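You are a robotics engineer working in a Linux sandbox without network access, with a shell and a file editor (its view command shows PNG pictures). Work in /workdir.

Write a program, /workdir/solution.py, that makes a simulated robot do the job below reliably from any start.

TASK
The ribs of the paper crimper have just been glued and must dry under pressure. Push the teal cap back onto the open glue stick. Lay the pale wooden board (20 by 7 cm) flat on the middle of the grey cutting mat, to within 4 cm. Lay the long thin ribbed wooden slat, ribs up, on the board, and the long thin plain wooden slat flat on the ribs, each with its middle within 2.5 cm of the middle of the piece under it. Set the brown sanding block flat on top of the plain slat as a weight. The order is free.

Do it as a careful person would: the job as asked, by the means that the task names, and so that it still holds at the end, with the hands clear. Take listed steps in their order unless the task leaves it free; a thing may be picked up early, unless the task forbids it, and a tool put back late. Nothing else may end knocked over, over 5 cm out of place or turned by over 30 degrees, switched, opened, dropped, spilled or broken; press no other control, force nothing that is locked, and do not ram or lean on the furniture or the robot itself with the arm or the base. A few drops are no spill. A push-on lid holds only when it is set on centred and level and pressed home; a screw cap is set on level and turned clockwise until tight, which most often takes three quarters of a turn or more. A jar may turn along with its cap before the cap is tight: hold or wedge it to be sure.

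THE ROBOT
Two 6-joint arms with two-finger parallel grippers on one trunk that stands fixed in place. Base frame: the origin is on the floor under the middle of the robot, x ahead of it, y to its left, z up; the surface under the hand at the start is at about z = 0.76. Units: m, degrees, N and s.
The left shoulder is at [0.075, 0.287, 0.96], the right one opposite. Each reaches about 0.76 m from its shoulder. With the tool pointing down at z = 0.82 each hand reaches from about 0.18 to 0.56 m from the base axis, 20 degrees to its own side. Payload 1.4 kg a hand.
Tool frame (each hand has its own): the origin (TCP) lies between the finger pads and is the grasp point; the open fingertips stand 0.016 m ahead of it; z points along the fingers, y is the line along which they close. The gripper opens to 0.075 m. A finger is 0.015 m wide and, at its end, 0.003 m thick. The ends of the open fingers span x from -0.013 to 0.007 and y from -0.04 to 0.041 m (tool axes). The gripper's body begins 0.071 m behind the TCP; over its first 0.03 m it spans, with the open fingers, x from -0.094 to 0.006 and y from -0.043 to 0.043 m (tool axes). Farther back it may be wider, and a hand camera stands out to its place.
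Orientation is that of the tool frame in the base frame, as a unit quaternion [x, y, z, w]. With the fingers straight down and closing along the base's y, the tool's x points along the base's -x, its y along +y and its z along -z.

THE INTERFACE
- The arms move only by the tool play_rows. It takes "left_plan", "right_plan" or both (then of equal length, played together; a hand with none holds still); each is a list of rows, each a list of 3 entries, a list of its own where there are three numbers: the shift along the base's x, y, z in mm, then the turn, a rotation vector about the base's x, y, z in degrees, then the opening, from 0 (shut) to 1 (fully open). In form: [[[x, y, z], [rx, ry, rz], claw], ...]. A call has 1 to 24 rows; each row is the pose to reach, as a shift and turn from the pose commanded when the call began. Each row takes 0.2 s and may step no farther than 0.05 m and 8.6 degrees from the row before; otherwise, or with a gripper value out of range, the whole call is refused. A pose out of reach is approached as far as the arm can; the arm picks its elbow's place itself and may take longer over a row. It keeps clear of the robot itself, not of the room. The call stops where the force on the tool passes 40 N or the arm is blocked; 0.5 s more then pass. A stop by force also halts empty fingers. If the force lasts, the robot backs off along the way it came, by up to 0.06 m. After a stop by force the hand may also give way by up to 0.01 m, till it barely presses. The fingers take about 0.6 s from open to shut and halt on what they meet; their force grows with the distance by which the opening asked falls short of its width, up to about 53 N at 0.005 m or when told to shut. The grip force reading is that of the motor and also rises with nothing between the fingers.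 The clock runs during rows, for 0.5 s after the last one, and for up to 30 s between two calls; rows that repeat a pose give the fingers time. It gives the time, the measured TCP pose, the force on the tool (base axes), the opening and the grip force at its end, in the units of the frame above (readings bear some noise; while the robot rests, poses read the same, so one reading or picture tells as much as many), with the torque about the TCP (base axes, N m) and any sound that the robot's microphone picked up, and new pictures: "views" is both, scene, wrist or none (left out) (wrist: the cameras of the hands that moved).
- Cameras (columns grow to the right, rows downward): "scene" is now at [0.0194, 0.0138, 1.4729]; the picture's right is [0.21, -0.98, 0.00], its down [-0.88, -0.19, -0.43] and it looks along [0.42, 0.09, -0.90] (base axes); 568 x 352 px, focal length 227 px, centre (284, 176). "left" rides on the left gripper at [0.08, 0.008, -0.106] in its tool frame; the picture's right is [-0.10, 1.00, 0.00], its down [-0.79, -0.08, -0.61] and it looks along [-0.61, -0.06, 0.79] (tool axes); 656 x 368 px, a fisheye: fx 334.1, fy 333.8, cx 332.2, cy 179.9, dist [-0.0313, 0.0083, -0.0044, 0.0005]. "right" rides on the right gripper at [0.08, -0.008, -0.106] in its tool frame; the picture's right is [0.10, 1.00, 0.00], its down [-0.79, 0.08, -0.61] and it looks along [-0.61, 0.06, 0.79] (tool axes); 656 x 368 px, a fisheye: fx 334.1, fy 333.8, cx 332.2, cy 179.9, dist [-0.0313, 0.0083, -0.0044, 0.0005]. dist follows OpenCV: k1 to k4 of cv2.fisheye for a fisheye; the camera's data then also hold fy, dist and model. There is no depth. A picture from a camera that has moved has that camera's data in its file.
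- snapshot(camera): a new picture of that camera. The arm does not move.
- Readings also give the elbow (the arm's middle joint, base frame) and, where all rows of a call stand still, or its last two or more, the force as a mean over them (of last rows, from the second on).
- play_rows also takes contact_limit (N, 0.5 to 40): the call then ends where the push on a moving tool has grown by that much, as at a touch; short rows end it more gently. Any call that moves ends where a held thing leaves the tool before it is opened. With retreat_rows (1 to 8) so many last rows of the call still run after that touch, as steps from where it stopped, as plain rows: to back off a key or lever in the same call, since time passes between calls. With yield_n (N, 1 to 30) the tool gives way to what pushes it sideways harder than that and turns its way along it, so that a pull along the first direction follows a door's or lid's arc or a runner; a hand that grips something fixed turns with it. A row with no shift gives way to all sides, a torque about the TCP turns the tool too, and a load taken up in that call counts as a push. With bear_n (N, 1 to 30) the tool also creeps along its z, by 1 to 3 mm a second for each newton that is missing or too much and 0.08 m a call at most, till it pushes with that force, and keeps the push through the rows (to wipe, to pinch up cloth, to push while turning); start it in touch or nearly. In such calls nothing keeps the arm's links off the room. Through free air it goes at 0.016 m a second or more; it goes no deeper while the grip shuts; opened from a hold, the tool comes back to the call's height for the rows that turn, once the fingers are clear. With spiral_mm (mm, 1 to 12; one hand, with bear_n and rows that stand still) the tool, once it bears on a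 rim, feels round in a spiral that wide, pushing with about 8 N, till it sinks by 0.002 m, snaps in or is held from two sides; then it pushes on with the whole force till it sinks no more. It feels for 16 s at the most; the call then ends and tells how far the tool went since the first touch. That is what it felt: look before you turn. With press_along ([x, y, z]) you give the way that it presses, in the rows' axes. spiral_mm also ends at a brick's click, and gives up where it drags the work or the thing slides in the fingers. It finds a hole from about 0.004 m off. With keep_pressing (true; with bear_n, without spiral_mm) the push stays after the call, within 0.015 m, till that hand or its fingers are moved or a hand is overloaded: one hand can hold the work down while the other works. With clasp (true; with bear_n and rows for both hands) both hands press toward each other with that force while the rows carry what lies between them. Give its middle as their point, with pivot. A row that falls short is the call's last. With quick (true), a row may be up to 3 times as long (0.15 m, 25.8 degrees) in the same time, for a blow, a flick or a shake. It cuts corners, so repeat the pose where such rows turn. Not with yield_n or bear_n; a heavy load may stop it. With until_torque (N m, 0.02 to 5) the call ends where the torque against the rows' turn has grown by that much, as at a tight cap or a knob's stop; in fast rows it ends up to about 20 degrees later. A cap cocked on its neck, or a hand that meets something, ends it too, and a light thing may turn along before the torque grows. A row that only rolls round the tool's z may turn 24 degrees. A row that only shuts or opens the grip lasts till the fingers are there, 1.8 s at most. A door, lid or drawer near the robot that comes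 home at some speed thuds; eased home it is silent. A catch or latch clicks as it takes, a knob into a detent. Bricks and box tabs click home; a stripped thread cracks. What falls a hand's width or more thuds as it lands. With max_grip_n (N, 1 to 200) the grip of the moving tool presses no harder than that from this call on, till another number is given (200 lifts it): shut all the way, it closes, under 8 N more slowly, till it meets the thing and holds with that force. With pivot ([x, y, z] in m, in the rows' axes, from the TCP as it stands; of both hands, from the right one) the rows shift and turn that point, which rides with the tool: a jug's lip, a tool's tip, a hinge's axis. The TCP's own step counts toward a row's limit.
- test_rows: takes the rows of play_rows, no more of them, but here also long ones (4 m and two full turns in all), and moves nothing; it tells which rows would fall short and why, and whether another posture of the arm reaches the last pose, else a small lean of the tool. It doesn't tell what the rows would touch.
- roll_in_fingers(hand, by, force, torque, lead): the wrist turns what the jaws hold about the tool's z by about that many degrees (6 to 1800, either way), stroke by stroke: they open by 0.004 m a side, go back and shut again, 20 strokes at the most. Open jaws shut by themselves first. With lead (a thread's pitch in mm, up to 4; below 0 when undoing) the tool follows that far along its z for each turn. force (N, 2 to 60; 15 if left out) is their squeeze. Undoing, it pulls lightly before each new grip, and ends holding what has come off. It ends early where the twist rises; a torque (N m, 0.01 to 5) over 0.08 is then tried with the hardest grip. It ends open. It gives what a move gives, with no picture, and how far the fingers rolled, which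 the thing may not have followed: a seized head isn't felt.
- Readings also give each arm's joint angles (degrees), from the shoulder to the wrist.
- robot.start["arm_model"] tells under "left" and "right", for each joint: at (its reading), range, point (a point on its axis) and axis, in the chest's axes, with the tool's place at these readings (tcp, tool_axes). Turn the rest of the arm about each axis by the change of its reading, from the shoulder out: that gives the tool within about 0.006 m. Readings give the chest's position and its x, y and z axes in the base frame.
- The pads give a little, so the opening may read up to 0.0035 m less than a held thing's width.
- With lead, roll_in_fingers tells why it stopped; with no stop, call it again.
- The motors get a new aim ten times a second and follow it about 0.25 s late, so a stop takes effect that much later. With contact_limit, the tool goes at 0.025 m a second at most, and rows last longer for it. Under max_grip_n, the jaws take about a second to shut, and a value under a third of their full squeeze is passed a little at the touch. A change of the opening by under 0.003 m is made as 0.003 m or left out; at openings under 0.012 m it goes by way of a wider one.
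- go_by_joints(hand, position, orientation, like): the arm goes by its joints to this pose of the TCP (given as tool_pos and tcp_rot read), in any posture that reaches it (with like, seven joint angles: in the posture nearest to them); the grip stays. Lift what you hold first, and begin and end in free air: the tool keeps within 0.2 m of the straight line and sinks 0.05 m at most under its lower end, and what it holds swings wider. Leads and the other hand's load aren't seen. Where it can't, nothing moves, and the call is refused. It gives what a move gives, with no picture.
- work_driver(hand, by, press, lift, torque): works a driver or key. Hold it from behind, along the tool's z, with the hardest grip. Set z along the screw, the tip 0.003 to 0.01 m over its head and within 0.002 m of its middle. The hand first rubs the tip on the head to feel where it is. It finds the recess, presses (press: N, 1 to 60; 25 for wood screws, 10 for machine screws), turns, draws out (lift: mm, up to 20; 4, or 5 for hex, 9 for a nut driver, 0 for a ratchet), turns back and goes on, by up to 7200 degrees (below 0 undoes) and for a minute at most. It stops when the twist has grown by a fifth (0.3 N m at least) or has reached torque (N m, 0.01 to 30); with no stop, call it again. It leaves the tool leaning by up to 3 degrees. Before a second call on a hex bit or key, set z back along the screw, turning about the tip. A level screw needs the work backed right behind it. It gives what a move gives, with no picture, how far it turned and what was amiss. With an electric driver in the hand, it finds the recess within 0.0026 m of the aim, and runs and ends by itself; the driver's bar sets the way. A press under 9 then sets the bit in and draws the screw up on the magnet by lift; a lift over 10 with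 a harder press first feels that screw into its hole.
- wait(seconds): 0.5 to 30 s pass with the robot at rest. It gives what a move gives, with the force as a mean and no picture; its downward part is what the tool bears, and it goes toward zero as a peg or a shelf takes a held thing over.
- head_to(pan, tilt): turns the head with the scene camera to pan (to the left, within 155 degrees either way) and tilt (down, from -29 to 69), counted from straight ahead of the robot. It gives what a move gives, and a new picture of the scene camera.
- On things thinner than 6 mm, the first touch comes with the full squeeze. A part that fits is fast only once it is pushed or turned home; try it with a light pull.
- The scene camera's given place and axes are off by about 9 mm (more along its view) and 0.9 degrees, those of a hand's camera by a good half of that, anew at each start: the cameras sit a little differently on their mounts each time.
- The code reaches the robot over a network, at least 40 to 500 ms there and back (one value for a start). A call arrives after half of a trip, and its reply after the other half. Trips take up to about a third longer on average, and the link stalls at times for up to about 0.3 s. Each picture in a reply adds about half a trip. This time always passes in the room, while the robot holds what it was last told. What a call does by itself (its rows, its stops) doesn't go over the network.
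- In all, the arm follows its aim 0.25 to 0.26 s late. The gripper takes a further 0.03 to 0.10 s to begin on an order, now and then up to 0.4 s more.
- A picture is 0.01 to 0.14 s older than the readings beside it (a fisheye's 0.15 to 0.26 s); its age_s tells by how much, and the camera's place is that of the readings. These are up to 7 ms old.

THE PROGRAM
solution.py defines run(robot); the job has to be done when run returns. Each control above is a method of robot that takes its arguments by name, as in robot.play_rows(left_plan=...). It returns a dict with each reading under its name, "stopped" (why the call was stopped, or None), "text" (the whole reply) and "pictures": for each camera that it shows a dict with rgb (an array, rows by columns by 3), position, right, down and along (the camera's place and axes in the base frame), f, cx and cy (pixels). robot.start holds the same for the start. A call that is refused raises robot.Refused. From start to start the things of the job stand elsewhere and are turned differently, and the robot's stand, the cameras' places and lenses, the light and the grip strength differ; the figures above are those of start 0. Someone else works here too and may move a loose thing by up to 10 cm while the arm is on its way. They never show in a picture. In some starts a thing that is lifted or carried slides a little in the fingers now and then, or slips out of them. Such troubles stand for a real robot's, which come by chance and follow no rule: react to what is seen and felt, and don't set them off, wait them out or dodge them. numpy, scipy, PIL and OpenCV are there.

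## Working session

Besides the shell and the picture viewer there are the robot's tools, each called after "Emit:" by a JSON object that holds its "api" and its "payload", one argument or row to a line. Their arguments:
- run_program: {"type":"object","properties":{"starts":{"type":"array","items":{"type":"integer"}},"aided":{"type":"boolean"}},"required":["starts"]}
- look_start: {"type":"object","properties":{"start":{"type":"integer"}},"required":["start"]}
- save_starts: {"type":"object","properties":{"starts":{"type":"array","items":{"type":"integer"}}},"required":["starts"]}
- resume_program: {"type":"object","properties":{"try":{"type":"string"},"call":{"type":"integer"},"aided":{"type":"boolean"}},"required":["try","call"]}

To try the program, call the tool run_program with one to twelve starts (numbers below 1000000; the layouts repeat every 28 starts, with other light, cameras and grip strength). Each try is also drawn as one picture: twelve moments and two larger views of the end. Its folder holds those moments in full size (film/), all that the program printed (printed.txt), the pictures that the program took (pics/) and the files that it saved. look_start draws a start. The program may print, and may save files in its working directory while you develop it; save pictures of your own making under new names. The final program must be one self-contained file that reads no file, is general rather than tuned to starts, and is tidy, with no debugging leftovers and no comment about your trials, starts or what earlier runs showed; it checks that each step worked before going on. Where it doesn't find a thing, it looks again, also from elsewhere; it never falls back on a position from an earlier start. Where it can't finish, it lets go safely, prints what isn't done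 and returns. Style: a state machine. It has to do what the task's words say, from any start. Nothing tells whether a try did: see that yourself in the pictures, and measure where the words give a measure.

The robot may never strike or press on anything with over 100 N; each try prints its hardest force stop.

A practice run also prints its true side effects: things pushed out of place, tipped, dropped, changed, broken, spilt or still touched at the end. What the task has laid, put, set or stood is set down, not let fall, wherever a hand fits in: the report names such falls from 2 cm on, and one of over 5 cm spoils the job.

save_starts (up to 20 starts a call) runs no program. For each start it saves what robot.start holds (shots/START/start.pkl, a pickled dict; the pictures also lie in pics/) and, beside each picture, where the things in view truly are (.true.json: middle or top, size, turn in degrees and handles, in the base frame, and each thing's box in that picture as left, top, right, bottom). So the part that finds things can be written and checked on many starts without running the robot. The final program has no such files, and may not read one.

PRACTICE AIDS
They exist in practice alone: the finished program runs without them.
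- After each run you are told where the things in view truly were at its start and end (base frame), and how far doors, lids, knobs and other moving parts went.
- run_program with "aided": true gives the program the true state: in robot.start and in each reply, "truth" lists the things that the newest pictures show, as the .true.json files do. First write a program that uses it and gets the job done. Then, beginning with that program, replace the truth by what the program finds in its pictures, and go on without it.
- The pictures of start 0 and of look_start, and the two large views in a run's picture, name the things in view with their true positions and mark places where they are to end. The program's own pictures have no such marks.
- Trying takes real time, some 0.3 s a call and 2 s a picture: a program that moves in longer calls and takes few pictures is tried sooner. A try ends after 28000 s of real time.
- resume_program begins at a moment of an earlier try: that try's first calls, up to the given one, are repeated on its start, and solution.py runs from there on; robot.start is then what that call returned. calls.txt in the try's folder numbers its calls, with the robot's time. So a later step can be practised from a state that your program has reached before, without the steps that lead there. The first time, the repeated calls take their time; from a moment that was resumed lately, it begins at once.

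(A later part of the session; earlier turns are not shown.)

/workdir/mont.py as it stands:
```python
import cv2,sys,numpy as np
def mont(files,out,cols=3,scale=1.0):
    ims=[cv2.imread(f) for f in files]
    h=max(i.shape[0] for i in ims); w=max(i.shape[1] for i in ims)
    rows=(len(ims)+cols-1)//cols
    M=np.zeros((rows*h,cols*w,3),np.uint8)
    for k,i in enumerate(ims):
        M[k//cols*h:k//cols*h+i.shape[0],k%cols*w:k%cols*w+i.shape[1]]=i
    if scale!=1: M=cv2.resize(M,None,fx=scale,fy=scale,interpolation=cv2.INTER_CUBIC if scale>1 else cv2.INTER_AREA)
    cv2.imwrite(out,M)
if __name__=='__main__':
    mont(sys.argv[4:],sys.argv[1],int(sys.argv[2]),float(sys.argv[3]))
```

View /tmp/m.png

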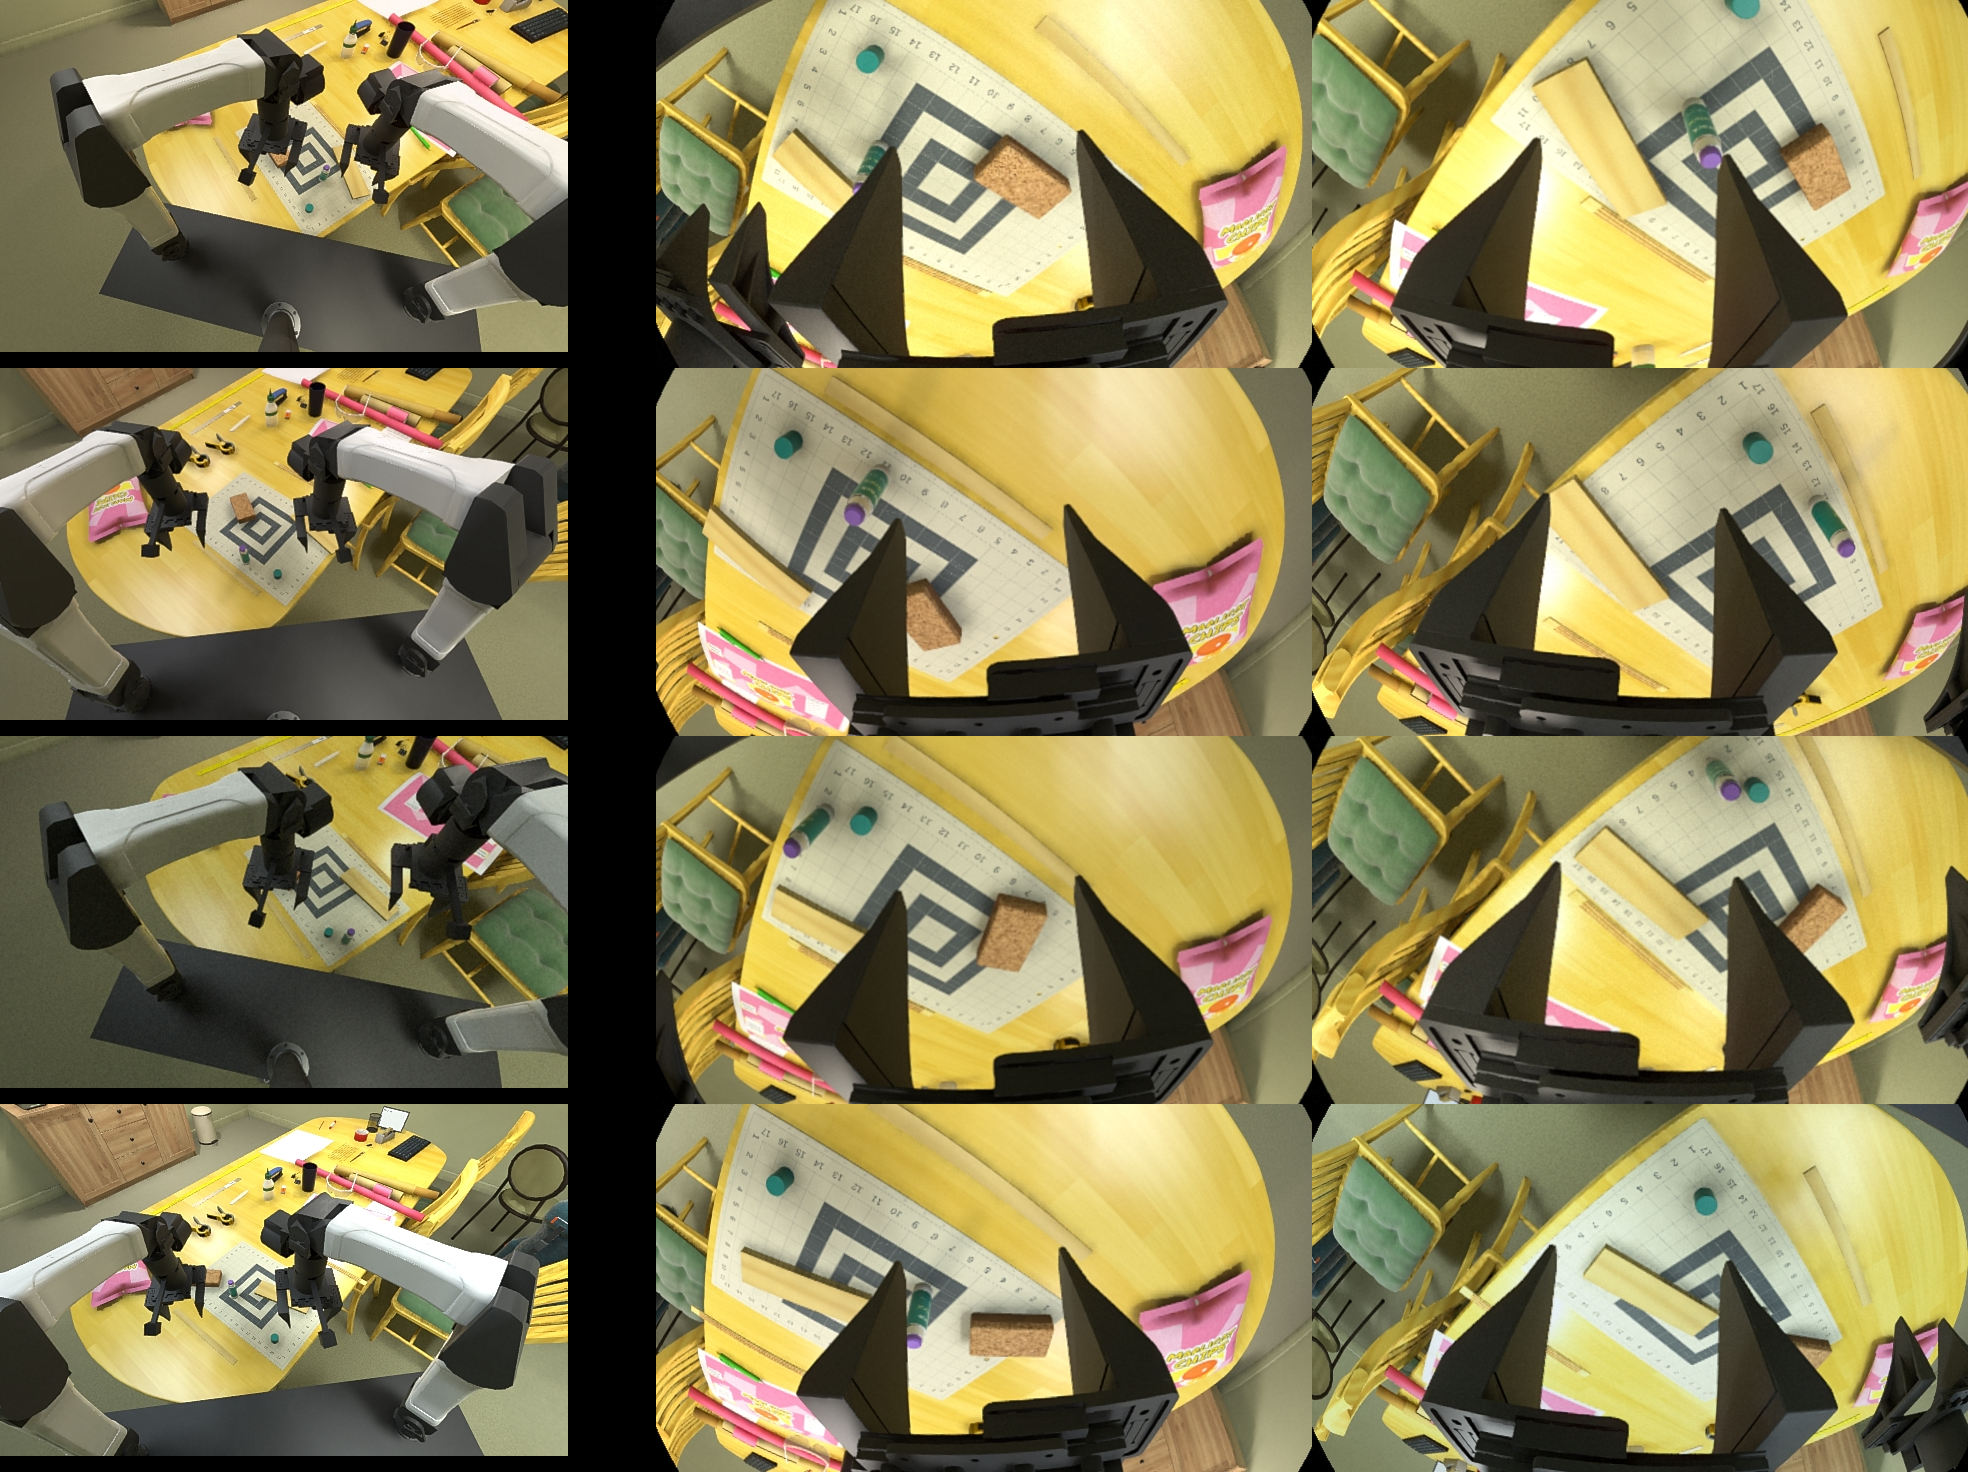

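```bash
cd /workdir; cat > kin.py <<'E'
import numpy as np,pickle
from scipy.spatial.transform import Rotation as Ro
def rot(ax,a):
    x,y,z=ax; c,s=np.cos(a),np.sin(a); C=1-c
    return np.array([[c+x*x*C,x*y*C-z*s,x*z*C+y*s],[y*x*C+z*s,c+y*y*C,y*z*C-x*s],[z*x*C-y*s,z*y*C+x*s,c+z*z*C]])
class Arm:
    def __init__(s,m,chest):
        idx=[0,1,3,4,5,6]
        s.at=np.radians(np.array(m['at'])[idx]); s.rng=np.radians(np.array(m['range'])[idx])
        s.pt=np.array(m['point'])[idx]+chest; s.ax=np.array(m['axis'])[idx]; s.ax/=np.linalg.norm(s.ax,axis=1)[:,None]
        s.tcp=np.array(m['tcp'])+chest; s.R=Ro.from_matrix(np.array(m['tool_axes']).T).as_matrix()
    def fk(s,q):
        R=np.eye(3);t=np.zeros(3);P=[];A=[]
        for i in range(6):
            P.append(R@s.pt[i]+t);A.append(R@s.ax[i])
            Ri=rot(s.ax[i],q[i]-s.at[i]); t=t+R@(s.pt[i]-Ri@s.pt[i]); R=R@Ri
        return R@s.tcp+t,R@s.R,np.array(P),np.array(A)
if __name__=='__main__':
    np.set_printoptions(precision=4,suppress=True)
    for k in [0,1,4]:
      st=pickle.load(open(f'shots/{k}/start.pkl','rb'))
      for h in ['left','right']:
        a=Arm(st['arm_model'][h],np.array(st['chest position']))
        p,R,P,A=a.fk(np.radians([0,0,90,0,90,0]))
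        print(h,p,R.ravel()); print(np.c_[P,A])
    for k in range(28):
      st=pickle.load(open(f'shots/{k}/start.pkl','rb'))
      o=[]
      for h in ['left','right']:
        R=Ro.from_quat(st[h+'_tcp_rot']).as_matrix(); c=st['pictures'][h]
        o+=[R.T@(c['position']-st[h+'_tool_pos']),R.T@c['along'],round(c['f']),round(c['cx']),round(c['cy'])]
      if k<8: print(k,*o)
E
python3 kin.py
```

```text
left [0.5653 0.2999 1.24  ] [ 0. -0.  1. -0.  1.  0. -1. -0.  0.]
[[ 0.06    0.2999  0.919   0.      0.     -1.    ]
 [ 0.08    0.2999  0.9599 -0.      1.      0.    ]
 [ 0.08    0.2999  1.2239 -0.      1.      0.    ]
 [ 0.325   0.2999  1.2839 -0.      1.     -0.    ]
 [ 0.399   0.2999  1.3235 -0.      0.0001  1.    ]
 [ 0.4343  0.2999  1.284  -1.     -0.     -0.    ]]
right [ 0.5654 -0.3001  1.24  ] [ 0.0001  0.      1.      0.      1.     -0.     -1.      0.      0.0001]
[[ 0.06   -0.3001  0.919   0.      0.      1.    ]
 [ 0.08   -0.3001  0.9599 -0.      1.      0.    ]
 [ 0.08   -0.3001  1.2239 -0.      1.      0.    ]
 [ 0.325  -0.3001  1.2839 -0.      1.      0.    ]
 [ 0.3991 -0.3001  1.3234  0.0001  0.     -1.    ]
 [ 0.4343 -0.3001  1.2839  1.     -0.      0.0001]]
left [0.5653 0.3001 1.2401] [ 0.0002 -0.0001  1.     -0.      1.      0.0001 -1.     -0.      0.0002]
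[[ 0.0601  0.3001  0.9191  0.      0.     -1.    ]
 [ 0.0801  0.3001  0.96   -0.0001  1.      0.    ]
 [ 0.0801  0.3     1.224  -0.0001  1.     -0.    ]
 [ 0.325   0.3001  1.284  -0.0001  1.     -0.    ]
 [ 0.3991  0.3001  1.3236 -0.0002 -0.      1.    ]
 [ 0.4343  0.3002  1.2841 -1.     -0.0002 -0.0001]]
right [ 0.5653 -0.2999  1.24  ] [ 0.0001  0.0001  1.     -0.0001  1.     -0.0001 -1.     -0.0001  0.0001]
[[ 0.0601 -0.2999  0.9191  0.      0.      1.    ]
 [ 0.0801 -0.2999  0.96    0.      1.      0.    ]
 [ 0.0801 -0.2998  1.224   0.      1.     -0.    ]
 [ 0.3251 -0.2999  1.284   0.      1.     -0.    ]
 [ 0.399  -0.2999  1.3234  0.0001 -0.0001 -1.    ]
 [ 0.4343 -0.2999  1.284   1.     -0.0001  0.    ]]
left [0.5653 0.2999 1.2398] [-0.0001  0.0001  1.     -0.0001  1.     -0.0001 -1.     -0.0001 -0.0001]
[[ 0.06    0.2999  0.919   0.      0.     -1.    ]
 [ 0.08    0.2999  0.9599 -0.      1.      0.    ]
 [ 0.08    0.2999  1.2239 -0.      1.     -0.    ]
 [ 0.325   0.2999  1.2839 -0.      1.      0.    ]
 [ 0.399   0.3     1.3233  0.0001  0.      1.    ]
 [ 0.4344  0.2999  1.2838 -1.      0.0001  0.0001]]
right [ 0.5653 -0.3001  1.2399] [ 0.0001 -0.0001  1.     -0.0001  1.      0.0001 -1.     -0.0001  0.0001]
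[[ 0.06   -0.3001  0.919   0.      0.      1.    ]
 [ 0.08   -0.3     0.9599 -0.      1.      0.    ]
 [ 0.08   -0.3001  1.2239 -0.      1.     -0.    ]
 [ 0.325  -0.3001  1.2839 -0.      1.      0.    ]
 [ 0.3991 -0.3001  1.3233  0.0002  0.     -1.    ]
 [ 0.4343 -0.3001  1.2838  1.      0.0001  0.0001]]
0 [ 0.0803  0.0073 -0.1074] [-0.6091 -0.0608  0.7908] 334 332 180 [ 0.0799 -0.0083 -0.1074] [-0.6093  0.0575  0.7908] 334 332 180
1 [ 0.0787  0.0078 -0.1069] [-0.6084 -0.0615  0.7912] 334 332 180 [ 0.0787 -0.0076 -0.1068] [-0.6089  0.0598  0.791 ] 334 332 180
2 [ 0.0782  0.0073 -0.1074] [-0.6087 -0.0603  0.7911] 334 332 180 [ 0.0788 -0.0076 -0.1074] [-0.6107  0.0579  0.7897] 334 332 180
3 [ 0.0771  0.0069 -0.1043] [-0.607  -0.0603  0.7924] 334 332 180 [ 0.0787 -0.0082 -0.1074] [-0.6086  0.0584  0.7913] 334 332 180
4 [ 0.0783  0.0076 -0.1072] [-0.6114 -0.057   0.7893] 334 332 180 [ 0.0786 -0.0075 -0.1075] [-0.6108  0.0618  0.7893] 334 332 180
5 [ 0.0805  0.0075 -0.1073] [-0.6089 -0.06    0.7909] 334 332 180 [ 0.0802 -0.0083 -0.1075] [-0.6094  0.0589  0.7907] 334 332 180
6 [ 0.0807  0.008  -0.1074] [-0.6087 -0.0594  0.7911] 334 332 180 [ 0.0804 -0.008  -0.1078] [-0.6086  0.0597  0.7913] 334 332 180
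7 [ 0.0793  0.0087 -0.1071] [-0.6095 -0.0588  0.7905] 334 332 180 [ 0.0795 -0.0073 -0.1072] [-0.6091  0.0602  0.7908] 334 332 180
```

```bash
cd /workdir; cat > ik.py <<'E'
import numpy as np,json,pickle
from kin import *
L1=0.264; L2=np.hypot(0.245,0.06); A2=np.arctan2(0.06,0.245); L3=0.074; L4=0.1663; OFF=0.044
def ik(side,p,R):
    """side +1 left, -1 right. returns q(deg), wrist distance"""
    W=p-L4*R[:,2]-OFF*R[:,0]
    d=W[:2]-np.array([0.06,0.3*side]); az=np.arctan2(d[1],d[0]); r=np.hypot(*d)
    Rl=rot((0,0,1),-az)@R
    z=Rl[:,2]
    pitch=np.arctan2(-z[2],z[0]); yaw=np.arcsin(np.clip(z[1],-1,1))
    Rw=rot((0,0,1),-yaw)@rot((0,1,0),-pitch)@Rl
    roll=np.arctan2(Rw[1,0],-Rw[2,0])
    a=r-0.02-L3*np.cos(pitch); b=W[2]-0.96+L3*np.sin(pitch)
    D=np.hypot(a,b)
    c=np.clip((D*D-L1*L1-L2*L2)/(2*L1*L2),-1,1); bend=np.arccos(c)
    q2=np.arctan2(a,b)-np.arctan2(L2*np.sin(bend),L1+L2*np.cos(bend))
    q3=bend+A2
    q4=pitch+np.pi/2-q2-q3
    return np.degrees([-side*az,q2,q3,q4,np.pi/2+side*yaw,-side*roll]),D
def tool(az,tilt,lean=0):
    """az: direction in which the tool leans (deg), tilt"""
    R0=np.diag([-1.,1,-1])
    return rot((0,0,1),np.radians(az))@rot((1,0,0),np.radians(lean))@rot((0,1,0),-np.radians(tilt))@R0
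LO=np.array([-148,-88,2,-88,2,-118]);HI=np.array([173,118,175,88,178,118])
def ok(side,p,R,Dm=0.508):
    q,D=ik(side,p,R); return D<=Dm and (q>LO+4).all() and (q<HI-4).all()
def truth(s):
    T={}
    for c in ['scene','left','right']:
        for t in json.load(open(f'shots/{s}/pics/000_{c}.true.json'))['things']:
            if 'centre' in t and 'size' in t: T[t['name']]=t
    return T
if __name__=='__main__':
    np.set_printoptions(precision=3,suppress=True)
    st=pickle.load(open('shots/0/start.pkl','rb'))
    for h,sd in [('left',1),('right',-1)]:
        a=Arm(st['arm_model'][h],np.array(st['chest position']))
        q=np.radians([20,40,60,30,70,-40]); p,R,_,_=a.fk(q); print(ik(sd,p,R))
    for s in range(28):
        T=truth(s); line=f'{s:2d} '
        for n,sd,offs,z in [('scrap board',-1,[0,.02,.04,.06],.78),('sanding block',1,[0,.01,.02,.035],.79),('three-rib crimper slat',-1,[0,.03,.06,.09,.12,.135],.776),('spare slat',1,[0,.03,.06,.09],.776)]:
            c=np.array(T[n]['centre']); res=None
            for lean in [0,5,-5,10,-10,15,-15,20,-20,25,-25]:
              for o in offs:
                best=[]
                for az in [T[n]['yaw'],T[n]['yaw']+180]:
                    for sg in (1,-1):
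                        p=c+sg*o*np.array([np.cos(np.radians(az)),np.sin(np.radians(az)),0]); p[2]=z
                        tl=[t for t in range(-10,39,2) if ok(sd,p,tool(az,t,lean)) and ok(sd,p+[0,0,.05],tool(az,t,lean),0.513)]
                        if tl: best.append((min(tl),max(tl)))
                if best: res=(lean,o,max(best,key=lambda b:b[1]-b[0]+b[1])); break
              if res: break
            line+=f' | {n[:7]} {str(res):24s}'
        print(line)
E
python3 ik.py
```

```text
(array([ 20.01 ,  40.033,  59.952,  30.011,  70.01 , -39.992]), np.float64(0.47488651150939304))
(array([ 19.996,  40.023,  59.98 ,  29.993,  69.999, -40.006]), np.float64(0.47483706164994316))
 0  | scrap b (0, 0, (-10, 38))        | sanding (0, 0, (-10, 38))        | three-r (0, 0, (32, 38))         | spare s (0, 0, (-10, 38))       
 1  | scrap b (0, 0, (-6, 38))         | sanding (0, 0, (30, 38))         | three-r (0, 0.09, (38, 38))      | spare s (0, 0, (-10, 38))       
 2  | scrap b (0, 0, (-10, 38))        | sanding (0, 0, (0, 38))          | three-r (0, 0, (16, 38))         | spare s (0, 0, (-10, 38))       
 3  | scrap b (0, 0, (2, 38))          | sanding (10, 0, (-10, 38))       | three-r (0, 0, (22, 38))         | spare s (0, 0, (-10, 38))       
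 4  | scrap b (0, 0, (-10, 38))        | sanding (0, 0, (-6, 38))         | three-r (0, 0, (20, 38))         | spare s (0, 0, (-10, 38))       
 5  | scrap b (0, 0, (-10, 38))        | sanding (0, 0, (22, 38))         | three-r (0, 0, (32, 38))         | spare s (0, 0, (-10, 38))       
 6  | scrap b (0, 0, (-10, 38))        | sanding (20, 0, (-10, 2))        | three-r (0, 0, (10, 38))         | spare s (0, 0, (-10, 38))       
 7  | scrap b (0, 0, (4, 38))          | sanding (0, 0, (24, 38))         | three-r (0, 0.03, (36, 38))      | spare s (0, 0, (-10, 38))       
 8  | scrap b (0, 0, (-10, 38))        | sanding (0, 0, (22, 38))         | three-r (0, 0.03, (36, 38))      | spare s (0, 0, (-10, 38))       
 9  | scrap b (0, 0, (-10, 38))        | sanding (0, 0, (26, 38))         | three-r (-5, 0.135, (38, 38))    | spare s (0, 0, (-10, 38))       
10  | scrap b (0, 0, (2, 38))          | sanding (0, 0, (16, 38))         | three-r (0, 0.06, (38, 38))      | spare s (0, 0, (-10, 38))       
11  | scrap b (0, 0, (-2, 38))         | sanding (0, 0, (-10, 38))        | three-r (0, 0.09, (32, 38))      | spare s (0, 0, (-10, 38))       
12  | scrap b (0, 0, (-10, 38))        | sanding (0, 0, (12, 38))         | three-r (0, 0.03, (38, 38))      | spare s (0, 0, (-10, 38))       
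13  | scrap b (0, 0, (-10, 38))        | sanding (0, 0, (-2, 38))         | three-r (0, 0.06, (38, 38))      | spare s (0, 0, (-10, 38))       
14  | scrap b (0, 0, (-8, 38))         | sanding (10, 0, (12, 38))        | three-r (-5, 0.135, (38, 38))    | spare s (0, 0, (-10, 38))       
15  | scrap b (0, 0, (10, 38))         | sanding (0, 0, (18, 38))         | three-r (0, 0.12, (38, 38))      | spare s (0, 0, (-10, 38))       
16  | scrap b (0, 0, (-2, 38))         | sanding (0, 0, (6, 38))          | three-r (0, 0.06, (38, 38))      | spare s (0, 0, (-10, 38))       
17  | scrap b (0, 0, (-10, 38))        | sanding (0, 0, (6, 38))          | three-r (0, 0.03, (38, 38))      | spare s (0, 0, (-10, 38))       
18  | scrap b (0, 0, (-10, 38))        | sanding (0, 0, (8, 38))          | three-r (0, 0, (16, 38))         | spare s (0, 0, (-10, 38))       
19  | scrap b (0, 0, (-10, 38))        | sanding (0, 0, (8, 38))          | three-r (0, 0, (38, 38))         | spare s (0, 0, (-10, 38))       
20  | scrap b (0, 0, (-10, 38))        | sanding (0, 0, (24, 38))         | three-r (0, 0, (2, 38))          | spare s (0, 0, (-10, 38))       
21  | scrap b (0, 0, (-10, 38))        | sanding (-5, 0, (38, 38))        | three-r (0, 0.12, (34, 38))      | spare s (0, 0, (-10, 38))       
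22  | scrap b (0, 0, (-10, 38))        | sanding (0, 0, (-6, 38))         | three-r (0, 0.09, (38, 38))      | spare s (0, 0, (-10, 38))       
23  | scrap b (0, 0, (12, 38))         | sanding (0, 0, (8, 38))          | three-r (0, 0, (38, 38))         | spare s (0, 0, (-10, 38))       
24  | scrap b (0, 0, (-10, 38))        | sanding (0, 0, (-10, 38))        | three-r (0, 0, (14, 38))         | spare s (0, 0, (-10, 38))       
25  | scrap b (0, 0, (-10, 38))        | sanding (0, 0, (-6, 38))         | three-r (0, 0, (38, 38))         | spare s (0, 0, (-10, 38))       
26  | scrap b (0, 0, (-10, 38))        | sanding (5, 0, (36, 38))         | three-r (0, 0.03, (38, 38))      | spare s (0, 0, (-10, 38))       
27  | scrap b (0, 0, (-10, 38))        | sanding (0, 0, (-4, 38))         | three-r (0, 0.12, (36, 38))      | spare s (0, 0, (-10, 38))       
```

```bash
cd /workdir; mkdir -p dev; cat > dev/base0.py <<'E'
import numpy as np, pickle, time
from scipy.spatial.transform import Rotation as Ro
np.set_printoptions(precision=4,suppress=True,linewidth=200)
def rot(ax,deg): return Ro.from_rotvec(np.radians(deg)*np.array(ax,float)).as_matrix()
def tool(az,tilt,lean=0):
    return rot((0,0,1),az)@rot((1,0,0),lean)@rot((0,1,0),-tilt)@np.diag([-1.,1,-1])
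class X:
    def __init__(s,robot):
        s.r=robot; s.last=robot.start; s.log=[('start',robot.start)]; s.claw={'left':1.,'right':1.}
    def pose(s,h): return np.array(s.last[h+'_tool_pos']),Ro.from_quat(s.last[h+'_tcp_rot']).as_matrix()
    def keep(s,tag,r):
        if 'left_tool_pos' in r: s.last=r
        s.log.append((tag,r)); return r
    def rows(s,h,p,R,claw=None,step=0.035,ang=6,n=None):
        p0,R0=s.pose(h); d=np.array(p)-p0; w=np.degrees(Ro.from_matrix(R@R0.T).as_rotvec())
        if claw is not None: s.claw[h]=claw
        n=n or int(min(22,max(1,np.ceil(np.linalg.norm(d)/step),np.ceil(np.linalg.norm(w)/ang))))
        return [[list(d*1000*k/n),list(w*k/n),s.claw[h]] for k in range(1,n+1)]
    def move(s,h,p,R,claw=None,views='none',tag='',hold=1,step=0.035,**kw):
        rows=s.rows(h,p,R,claw,step); rows+=[rows[-1]]*hold
        r=s.keep(tag,s.r.play_rows(**{h+'_plan':rows},views=views,**kw))
        p1,R1=s.pose(h)
        print(tag,h,'t',r['time_s'],'err',(p1-p)*1000,np.degrees(Ro.from_matrix(R1@R.T).as_rotvec()).round(1),'F',r[h+'_wrist_force'],'op',r[h+'_opening'],r['stopped'])
        return r
    def save(s): pickle.dump(s.log,open('log.pkl','wb'))
E
cat > dev/e1.py <<'E'
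def run(robot):
    x=X(robot)
    try:
        r=x.move('left',[0.2,0.42,1.0],tool(20,10),tag='parkL'); print(r['text'])
        r=x.move('right',[0.22,-0.36,1.0],tool(0,10),tag='parkR')
        for pan,tilt in [(0,58),(-50,55),(50,55)]:
            r=x.keep('head',robot.head_to(pan=pan,tilt=tilt))
        r=x.keep('head',robot.head_to(pan=0,tilt=58))
        for k,(p,az,t) in enumerate([([.42,0,.93],20,0),([.42,0,.93],60,0),([.42,0,.93],-30,0),([.5,0.03,.93],30,20),([.52,0.03,.9],30,35),([.36,-.05,.92],45,-5),([.42,-.15,.9],45,0),([.56,-.15,.88],45,25),([.5,-.2,.83],45,35)]):
            x.move('right',p,tool(az,t),views='wrist',tag='R%d'%k)
        # right hand as a model for the left camera
        x.move('right',[.45,-.08,.95],tool(0,30),tag='show')
        x.move('left',[.38,.16,.98],tool(-90,35),views='both',tag='lookhand')
        x.move('right',[.45,-.08,.95],tool(0,30),claw=0,hold=4,views='wrist',tag='shut')
        x.keep('snap',robot.snapshot(camera='left')); print(x.log[-1][1].keys())
        x.move('right',[.45,-.08,.95],tool(0,30),claw=0.4,hold=4,views='wrist',tag='0.4')
        x.move('right',[0.22,-0.36,1.0],tool(0,10),claw=1,tag='parkR')
        for k,(p,az,t) in enumerate([([.42,0.05,.93],-20,0),([.42,0.05,.93],-70,0),([.42,0.05,.93],30,0),([.5,0.0,.93],-30,20),([.52,0.0,.9],-30,35),([.36,.2,.88],45,0),([.36,.2,.82],45,20)]):
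            x.move('left',p,tool(az,t),views='wrist',tag='L%d'%k)
        x.move('left',p,tool(az,t),claw=0,hold=4,views='wrist',tag='shut')
        r=robot.test_rows(left_plan=[[[400,0,0],[0,0,0],1]]); print(r)
    finally: x.save()
E
cat dev/base0.py dev/e1.py > solution.py
```

```text
(no output)
```

Emit:
{"api": "run_program", "payload": {
  "starts": [1]
}}

```text
start 1: the program ran to its end; ended at 63 s after 30 calls; force stops 0; side effects: none; picture: runs/003_start1/film.png
truly, at the start (base frame, m): glue stick middle [0.392, 0.072, 0.806], turned -90.0 degrees; scrap board middle [0.482, -0.166, 0.768], turned 35.0 degrees; cutting mat top [0.517, 0.019, 0.762], turned -45.0 degrees; three-rib crimper slat middle [0.731, -0.16, 0.762], turned 45.0 degrees; spare slat middle [0.385, 0.142, 0.762], turned 45.0 degrees; sanding block middle [0.598, 0.078, 0.777], turned 16.0 degrees; glue stick cap middle [0.332, -0.021, 0.774], turned -45.0 degrees; cutting mat middle [0.517, 0.019, 0.761], turned -45.0 degrees
truly, at the end (base frame, m): glue stick middle [0.392, 0.072, 0.806], turned -90.0 degrees; scrap board middle [0.482, -0.166, 0.768], turned 35.0 degrees; cutting mat top [0.517, 0.019, 0.762], turned -45.0 degrees; three-rib crimper slat middle [0.731, -0.16, 0.762], turned 45.0 degrees; spare slat middle [0.385, 0.142, 0.762], turned 45.0 degrees; sanding block middle [0.598, 0.078, 0.777], turned 16.0 degrees; glue stick cap middle [0.332, -0.021, 0.774], turned -45.0 degrees; cutting mat middle [0.517, 0.019, 0.761], turned -45.0 degrees
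truly, parts that move: pen button slides from 0 (shut) to 5 (open) mm: -0 at the start, -0 to -0 on the way, -0 at the end
 tilt: [-6.4, 60.1]
parkR right t 5.1 err [ 1.5 -0.4 -0.4] [-0.2  0.  -0.1] F [1.9, 0.0, 0.3] op 0.075 None
R0 right t 15.4 err [-15.5 -28.3   6.3] [ 0.7 -1.3 -1.4] F [-7.0, -5.8, -2.0] op 0.075 None
R1 right t 16.4 err [-15.1 -26.4   4.5] [  1.2  -1.1 -38.7] F [-5.9, -5.0, -2.4] op 0.075 None
R2 right t 17.5 err [-14.1 -20.5   2.2] [ 0.2 -1.5 43.7] F [-11.0, -8.6, -2.8] op 0.075 None
R3 right t 18.8 err [-57.6 -30.8  -3. ] [ -3.2  10.7 -10.5] F [0.8, 0.7, 1.0] op 0.075 None
R4 right t 20.7 err [-1.9  1.7 -6.1] [-0.8  0.6  0.1] F [8.0, 6.2, 1.6] op 0.075 None
R5 right t 23.1 err [ 3.1 -5.1  3.9] [ 0.  -0.4 -0.2] F [-0.7, -0.3, -1.8] op 0.075 None
R6 right t 24.8 err [-1.8  2.9 -0.8] [-0.2  0.2  0. ] F [2.6, 1.8, -0.7] op 0.075 None
R7 right t 26.7 err [-2.8 -1.8  6.1] [ 0.3 -0.5  0.2] F [-4.1, 0.0, 0.2] op 0.075 None
R8 right t 28.2 err [ 2.3  3.4 -5.4] [-0.3  0.5  0.1] F [5.5, 1.2, -1.0] op 0.075 None
show right t 30.7 err [ 0.7 -0.6  6.4] [ 0.3 -0.9  0.6] F [-4.0, -4.0, -1.7] op 0.075 None
lookhand left t 35.4 err [0.3 3.6 0.1] [0.4 0.2 0.3] F [-3.8, 0.9, -1.4] op 0.075 None
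shut right t 37.1 err [0.9 0.8 0.2] [ 0.1 -0.4 -0.2] F [-1.2, -1.5, -0.7] op 0.0 None
dict_keys(['stopped', 'text', 'taken', 'pictures'])
0.4 right t 39.1 err [ 0.1 -0.6 -1. ] [-0.3  0.2 -0.2] F [-3.5, -1.9, -0.4] op 0.03 None
parkR right t 42.2 err [-0.6 -1.9 -5.8] [-0.3  1.2 -0.4] F [2.4, 1.3, -0.2] op 0.0747 None
L0 left t 45.6 err [ 1.5 -2.7  3.1] [-1.4 -1.2 -0.6] F [-6.8, 4.4, -1.7] op 0.075 None
L1 left t 47.1 err [ 1.  -1.4 -0.1] [-1.  -0.8 33.5] F [0.8, -0.1, -0.6] op 0.075 None
L2 left t 50.4 err [-2.4 -0.1 -8.4] [ 0.4  1.2 -0.9] F [5.0, -4.0, 0.5] op 0.075 None
L3 left t 53.6 err [-0.6  3.8  5.4] [-0.7  0.2  0.7] F [-2.3, 1.2, 0.3] op 0.075 None
L4 left t 55.1 err [ 2.  -6.3 -1.9] [-0.5  0.3 -0.5] F [6.9, -5.6, 0.0] op 0.075 None
L5 left t 58.8 err [ 0.   1.3 -1.5] [ 0.6  0.4 -0.7] F [5.2, -0.3, 0.8] op 0.075 None
L6 left t 60.5 err [-1.1 -1.3  3.4] [-0.6  0.3  0.1] F [0.6, -0.2, 0.4] op 0.075 None
shut left t 62.3 err [ 1.3 -0.2  0.9] [-0.1 -0.8  0. ] F [0.9, -0.8, 0.1] op 0.0 None
{'stopped': None, 'text': "left hand would fall short: row 1 (row 1: the arm can't take that pose from this posture; short by 0.154 m and 0.0 degrees; no clear posture reaches the last pose from here)", 'left hand would fall short': "row 1 (row 1: the arm can't take that pose from this posture; short by 0.154 m and 0.0 degrees; no clear posture reaches the last pose from here)", 'pictures': {}}
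```

```bash
cd /workdir; ls runs/003_start1 runs/003_start1/pics | head -80 | tr '\n' ' '; head -24 runs/003_start1/printed.txt; head -12 runs/003_start1/calls.txt | cut -c1-250; python3 -c "
import pickle
L=pickle.load(open('runs/003_start1/log.pkl','rb'))
for t,r in L:
    if t in('R0','R1','R2','R3','L1'): print(t,r['text'],'\n')
" | grep -v -E "chest|elbow|moment|grasp|opening|head"
```

```text
runs/003_start1: calls.txt film film.png log.pkl pics printed.txt solution.py  runs/003_start1/pics: 000_left.json 000_left.png 000_right.json 000_right.png 000_scene.json 000_scene.png 004_scene.json 004_scene.png 005_scene.json 005_scene.png 006_scene.json 006_scene.png 007_scene.json 007_scene.png 008_right.json 008_right.png 009_right.json 009_right.png 010_right.json 010_right.png 012_right.json 012_right.png 013_right.json 013_right.png 014_right.json 014_right.png 016_right.json 016_right.png 017_right.json 017_right.png 018_right.json 018_right.png 021_left.json 021_left.png 021_scene.json 021_scene.png 022_right.json 022_right.png 023_left.json 023_left.png 024_right.json 024_right.png 027_left.json 027_left.png 028_left.json 028_left.png 029_left.json 029_left.png 031_left.json 031_left.png 032_left.json 032_left.png 033_left.json 033_left.png 035_left.json 035_left.png 036_left.json 036_left.png parkL left t 2.6 err [-2.6 -0.3 -0.5] [0.  0.4 0.1] F [0.6, -0.7, -0.5] op 0.075 None
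time_s: 2.6
left_tool_pos: [0.1974, 0.4197, 0.9995]
left_tcp_rot: [-0.174, 0.981, 0.016, 0.082]
left_wrist_force: [0.6, -0.7, -0.5]
left_moment: [0.06, 0.01, 0.07]
left_opening: 0.075
left_grasp_force: 0.1
left_joint angles: [-39.2, -18.7, 0.0, 114.8, 74.8, 87.1, -18.9]
left_elbow: [0.01, 0.259, 1.2103]
right_tool_pos: [0.3057, -0.129, 0.9632]
right_tcp_rot: [-0.002, 1.0, 0.005, -0.001]
right_wrist_force: [0.0, -0.7, -0.2]
right_moment: [-0.01, -0.01, 0.0]
right_opening: 0.075
right_grasp_force: 0.0
right_joint angles: [30.3, 14.0, 0.0, 92.7, 73.1, 89.4, 30.0]
right_elbow: [0.1319, -0.2581, 1.216]
left joints allow a turn about the tool's z of: [100.0, -150.0]
chest position: [0.0001, 0.0001, 0.96]
chest axes: [[1.0, 0.0, 0.0], [0.0, 1.0, 0.0], [0.0, 0.0, 1.0]]
head pan, tilt: [-6.4, 60.1]
parkR right t 5.1 err [ 1.5 -0.4 -0.4] [-0.2  0.  -0.1] F [1.9, 0.0, 0.3] op 0.075 None
R0 right t 15.4 err [-15.5 -28.3   6.3] [ 0.7 -1.3 -1.4] F [-7.0, -5.8, -2.0] op 0.075 None
1 2.6 s play_rows
2 5.1 s play_rows
3 6.3 s head_to
4 8.2 s head_to
5 10.6 s head_to
6 12.3 s head_to
7 15.4 s play_rows
8 16.4 s play_rows
9 17.5 s play_rows
10 18.8 s play_rows
11 20.7 s play_rows
12 23.1 s play_rows
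R0 time_s: 15.4
left_tool_pos: [0.1975, 0.4198, 0.9998]
left_tcp_rot: [-0.174, 0.981, 0.017, 0.082]
left_wrist_force: [1.3, -0.1, -0.7]
left_joint angles: [-39.2, -18.7, 0.0, 114.7, 74.8, 87.1, -18.9]
right_tool_pos: [0.4045, -0.0283, 0.9363]
right_tcp_rot: [-0.162, 0.987, 0.004, 0.012]
right_wrist_force: [-7.0, -5.8, -2.0]
right_joint angles: [36.6, 52.0, 0.0, 39.1, 87.5, 90.2, 17.9]
right hand out of reach, approached as far as the arm can: row 12 (row 12: joint 4 at its end (1 is at the shoulder); short by 0.027 m and 2.0 degrees)
right joints allow a turn about the tool's z of: [100.0, -140.0]

R1 time_s: 16.4
left_tool_pos: [0.1975, 0.4198, 0.9998]
left_tcp_rot: [-0.174, 0.981, 0.017, 0.082]
left_wrist_force: [1.0, -0.2, -1.1]
left_joint angles: [-39.2, -18.8, 0.0, 114.7, 74.8, 87.1, -18.9]
right_tool_pos: [0.4049, -0.0264, 0.9345]
right_tcp_rot: [-0.185, 0.983, 0.004, 0.013]
right_wrist_force: [-5.9, -5.0, -2.4]
right_joint angles: [36.9, 52.7, 0.0, 38.2, 87.6, 90.2, 15.7]
right hand out of reach, approached as far as the arm can: row 1 (row 1: joint 4 at its end (1 is at the shoulder); short by 0.004 m and 3.0 degrees)
right joints allow a turn about the tool's z of: [100.0, -140.0]

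R2 time_s: 17.5
left_tool_pos: [0.1975, 0.4198, 0.9998]
left_tcp_rot: [-0.174, 0.981, 0.017, 0.082]
left_wrist_force: [0.0, -0.7, -0.8]
left_joint angles: [-39.2, -18.8, 0.0, 114.7, 74.8, 87.1, -18.9]
right_tool_pos: [0.4059, -0.0205, 0.9322]
right_tcp_rot: [-0.119, 0.993, 0.005, 0.012]
right_wrist_force: [-11.0, -8.6, -2.8]
right_joint angles: [36.8, 53.9, 0.0, 36.6, 88.0, 90.2, 23.1]
right hand out of reach, approached as far as the arm can: row 2 (row 2: joint 4 at its end (1 is at the shoulder); short by 0.004 m and 3.0 degrees)
right joints allow a turn about the tool's z of: [90.0, -10.0]

R3 time_s: 18.8
left_tool_pos: [0.1975, 0.4198, 0.9999]
left_tcp_rot: [-0.174, 0.981, 0.017, 0.082]
left_wrist_force: [0.1, 0.1, -1.0]
left_joint angles: [-39.2, -18.8, 0.0, 114.7, 74.8, 87.1, -18.9]
right_tool_pos: [0.4424, -0.0008, 0.927]
right_tcp_rot: [-0.166, 0.983, 0.026, 0.075]
right_wrist_force: [0.8, 0.7, 1.0]
right_joint angles: [36.9, 61.0, 0.0, 23.5, 86.5, 91.3, 17.7]
right hand out of reach, approached as far as the arm can: row 3 (row 3: joint 4 at its end (1 is at the shoulder); short by 0.023 m and 5.0 degrees)
right joints allow a turn about the tool's z of: [100.0, -140.0]

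L1 time_s: 47.1
left_tool_pos: [0.421, 0.0486, 0.9299]
left_tcp_rot: [0.313, 0.95, -0.003, 0.01]
left_wrist_force: [0.8, -0.1, -0.6]
left_joint angles: [35.0, 53.7, 0.0, 37.6, 87.6, 89.9, -1.5]
left hand out of reach, approached as far as the arm can: row 4 (row 4: joint 4 at its end (1 is at the shoulder); short by 0.002 m and 6.0 degrees)
right_tool_pos: [0.2195, -0.3621, 0.9946]
right_tcp_rot: [0.003, 0.997, -0.004, 0.079]
right_wrist_force: [1.0, 1.8, -1.8]
right_joint angles: [-19.1, -20.9, 0.0, 117.3, 74.9, 87.5, -18.6]
left joints allow a turn about the tool's z of: [120.0, -120.0]
```

```bash
cd /workdir/runs/003_start1/pics; python3 ../../../mont.py /tmp/m.png 3 1 004_scene.png 005_scene.png 006_scene.png 008_right.png 014_right.png 016_right.png 017_right.png 018_right.png 021_left.png 022_right.png 035_left.png 036_left.png
```

```text
(no output)
```

View /tmp/m.png

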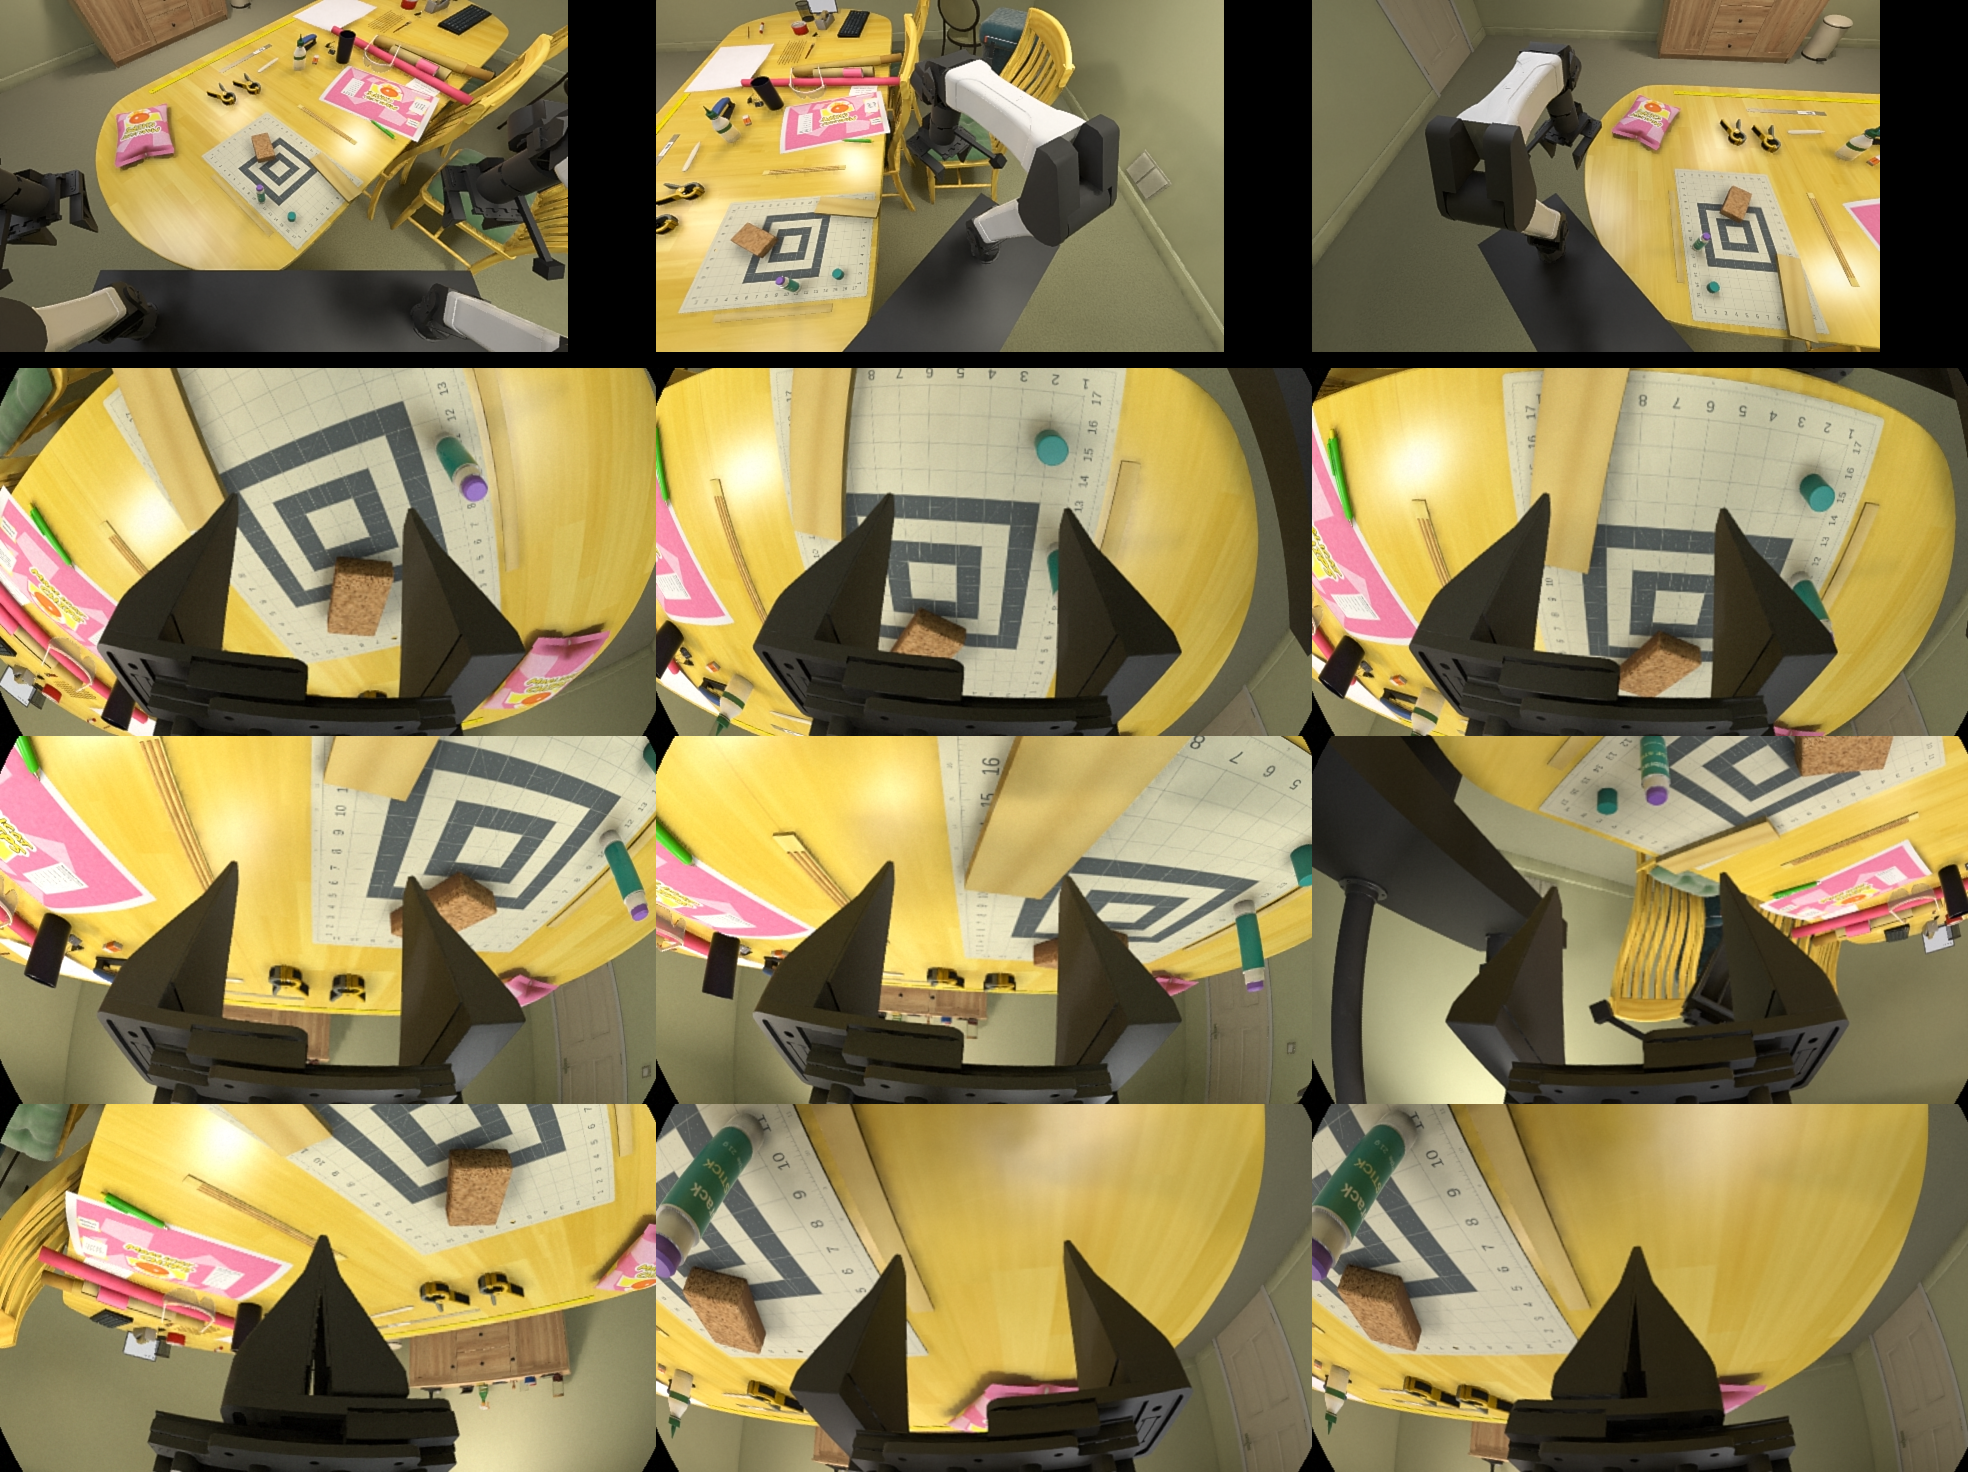

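```bash
cd /workdir; cat > dev/vis0.py <<'E'
import numpy as np,cv2,json,pickle
from scipy.spatial.transform import Rotation as Ro
np.set_printoptions(precision=4,suppress=True,linewidth=200)
class Cam:
    def __init__(s,p):
        s.rgb=p['rgb']; s.t=np.array(p['position'],float)
        s.R=Ro.from_matrix(np.array([p['right'],p['down'],p['along']]).T).as_matrix()
        s.f=np.array([p['f'],p.get('fy',p['f'])]); s.c=np.array([p['cx'],p['cy']]); s.k=np.array(p['dist']) if 'dist' in p else None
    def proj(s,P):
        q=(np.asarray(P,float)-s.t)@s.R
        if s.k is None: return q[...,:2]/np.maximum(q[...,2:],1e-6)*s.f+s.c
        r=np.hypot(q[...,0],q[...,1])+1e-12; th=np.arctan2(r,q[...,2]); t2=th*th
        d=th*(1+t2*(s.k[0]+t2*(s.k[1]+t2*(s.k[2]+t2*s.k[3]))))
        return q[...,:2]*(d/r)[...,None]*s.f+s.c
    def ray(s,uv):
        m=(np.asarray(uv,float)-s.c)/s.f
        if s.k is None: v=np.concatenate([m,np.ones_like(m[...,:1])],-1); v/=np.linalg.norm(v,axis=-1,keepdims=True)
        else:
            d=np.hypot(m[...,0],m[...,1])+1e-12; th=d.copy()
            for _ in range(6):
                t2=th*th; th=d/(1+t2*(s.k[0]+t2*(s.k[1]+t2*(s.k[2]+t2*s.k[3]))))
            v=np.concatenate([m*(np.sin(th)/d)[...,None],np.cos(th)[...,None]],-1)
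        return v@s.R.T
    def hit(s,uv,z):
        v=s.ray(uv); return s.t+v*((z-s.t[2])/v[...,2])[...,None]
    def ortho(s,c,yaw,hx,hy,res,z):
        a=np.arange(-hx,hx+res/2,res); b=np.arange(hy,-hy-res/2,-res); A,B=np.meshgrid(a,b)
        cs,sn=np.cos(np.radians(yaw)),np.sin(np.radians(yaw))
        P=np.stack([c[0]+A*cs-B*sn,c[1]+A*sn+B*cs,np.full_like(A,z)],-1)
        uv=s.proj(P).astype(np.float32)
        return cv2.remap(s.rgb,uv[...,0],uv[...,1],cv2.INTER_CUBIC)
def load(path):
    p=json.load(open(path+'.json')); p['rgb']=cv2.imread(path+'.png')[...,::-1].copy(); return p
def save(path,rgb): cv2.imwrite(path,np.ascontiguousarray(rgb[...,::-1]))
E
cat > /tmp/a.py <<'E'
import sys; sys.path.insert(0,'/workdir/dev')
from vis0 import *
o=[]
for n in ['runs/003_start1/pics/004_scene','runs/003_start1/pics/014_right','runs/003_start1/pics/027_left']:
    c=Cam(load(n)); o.append(c.ortho((.517,.019),-45,.2,.28,.0007,.762))
save('/tmp/m.png',np.hstack(o))
E
python3 /tmp/a.py
```

```text
(no output)
```

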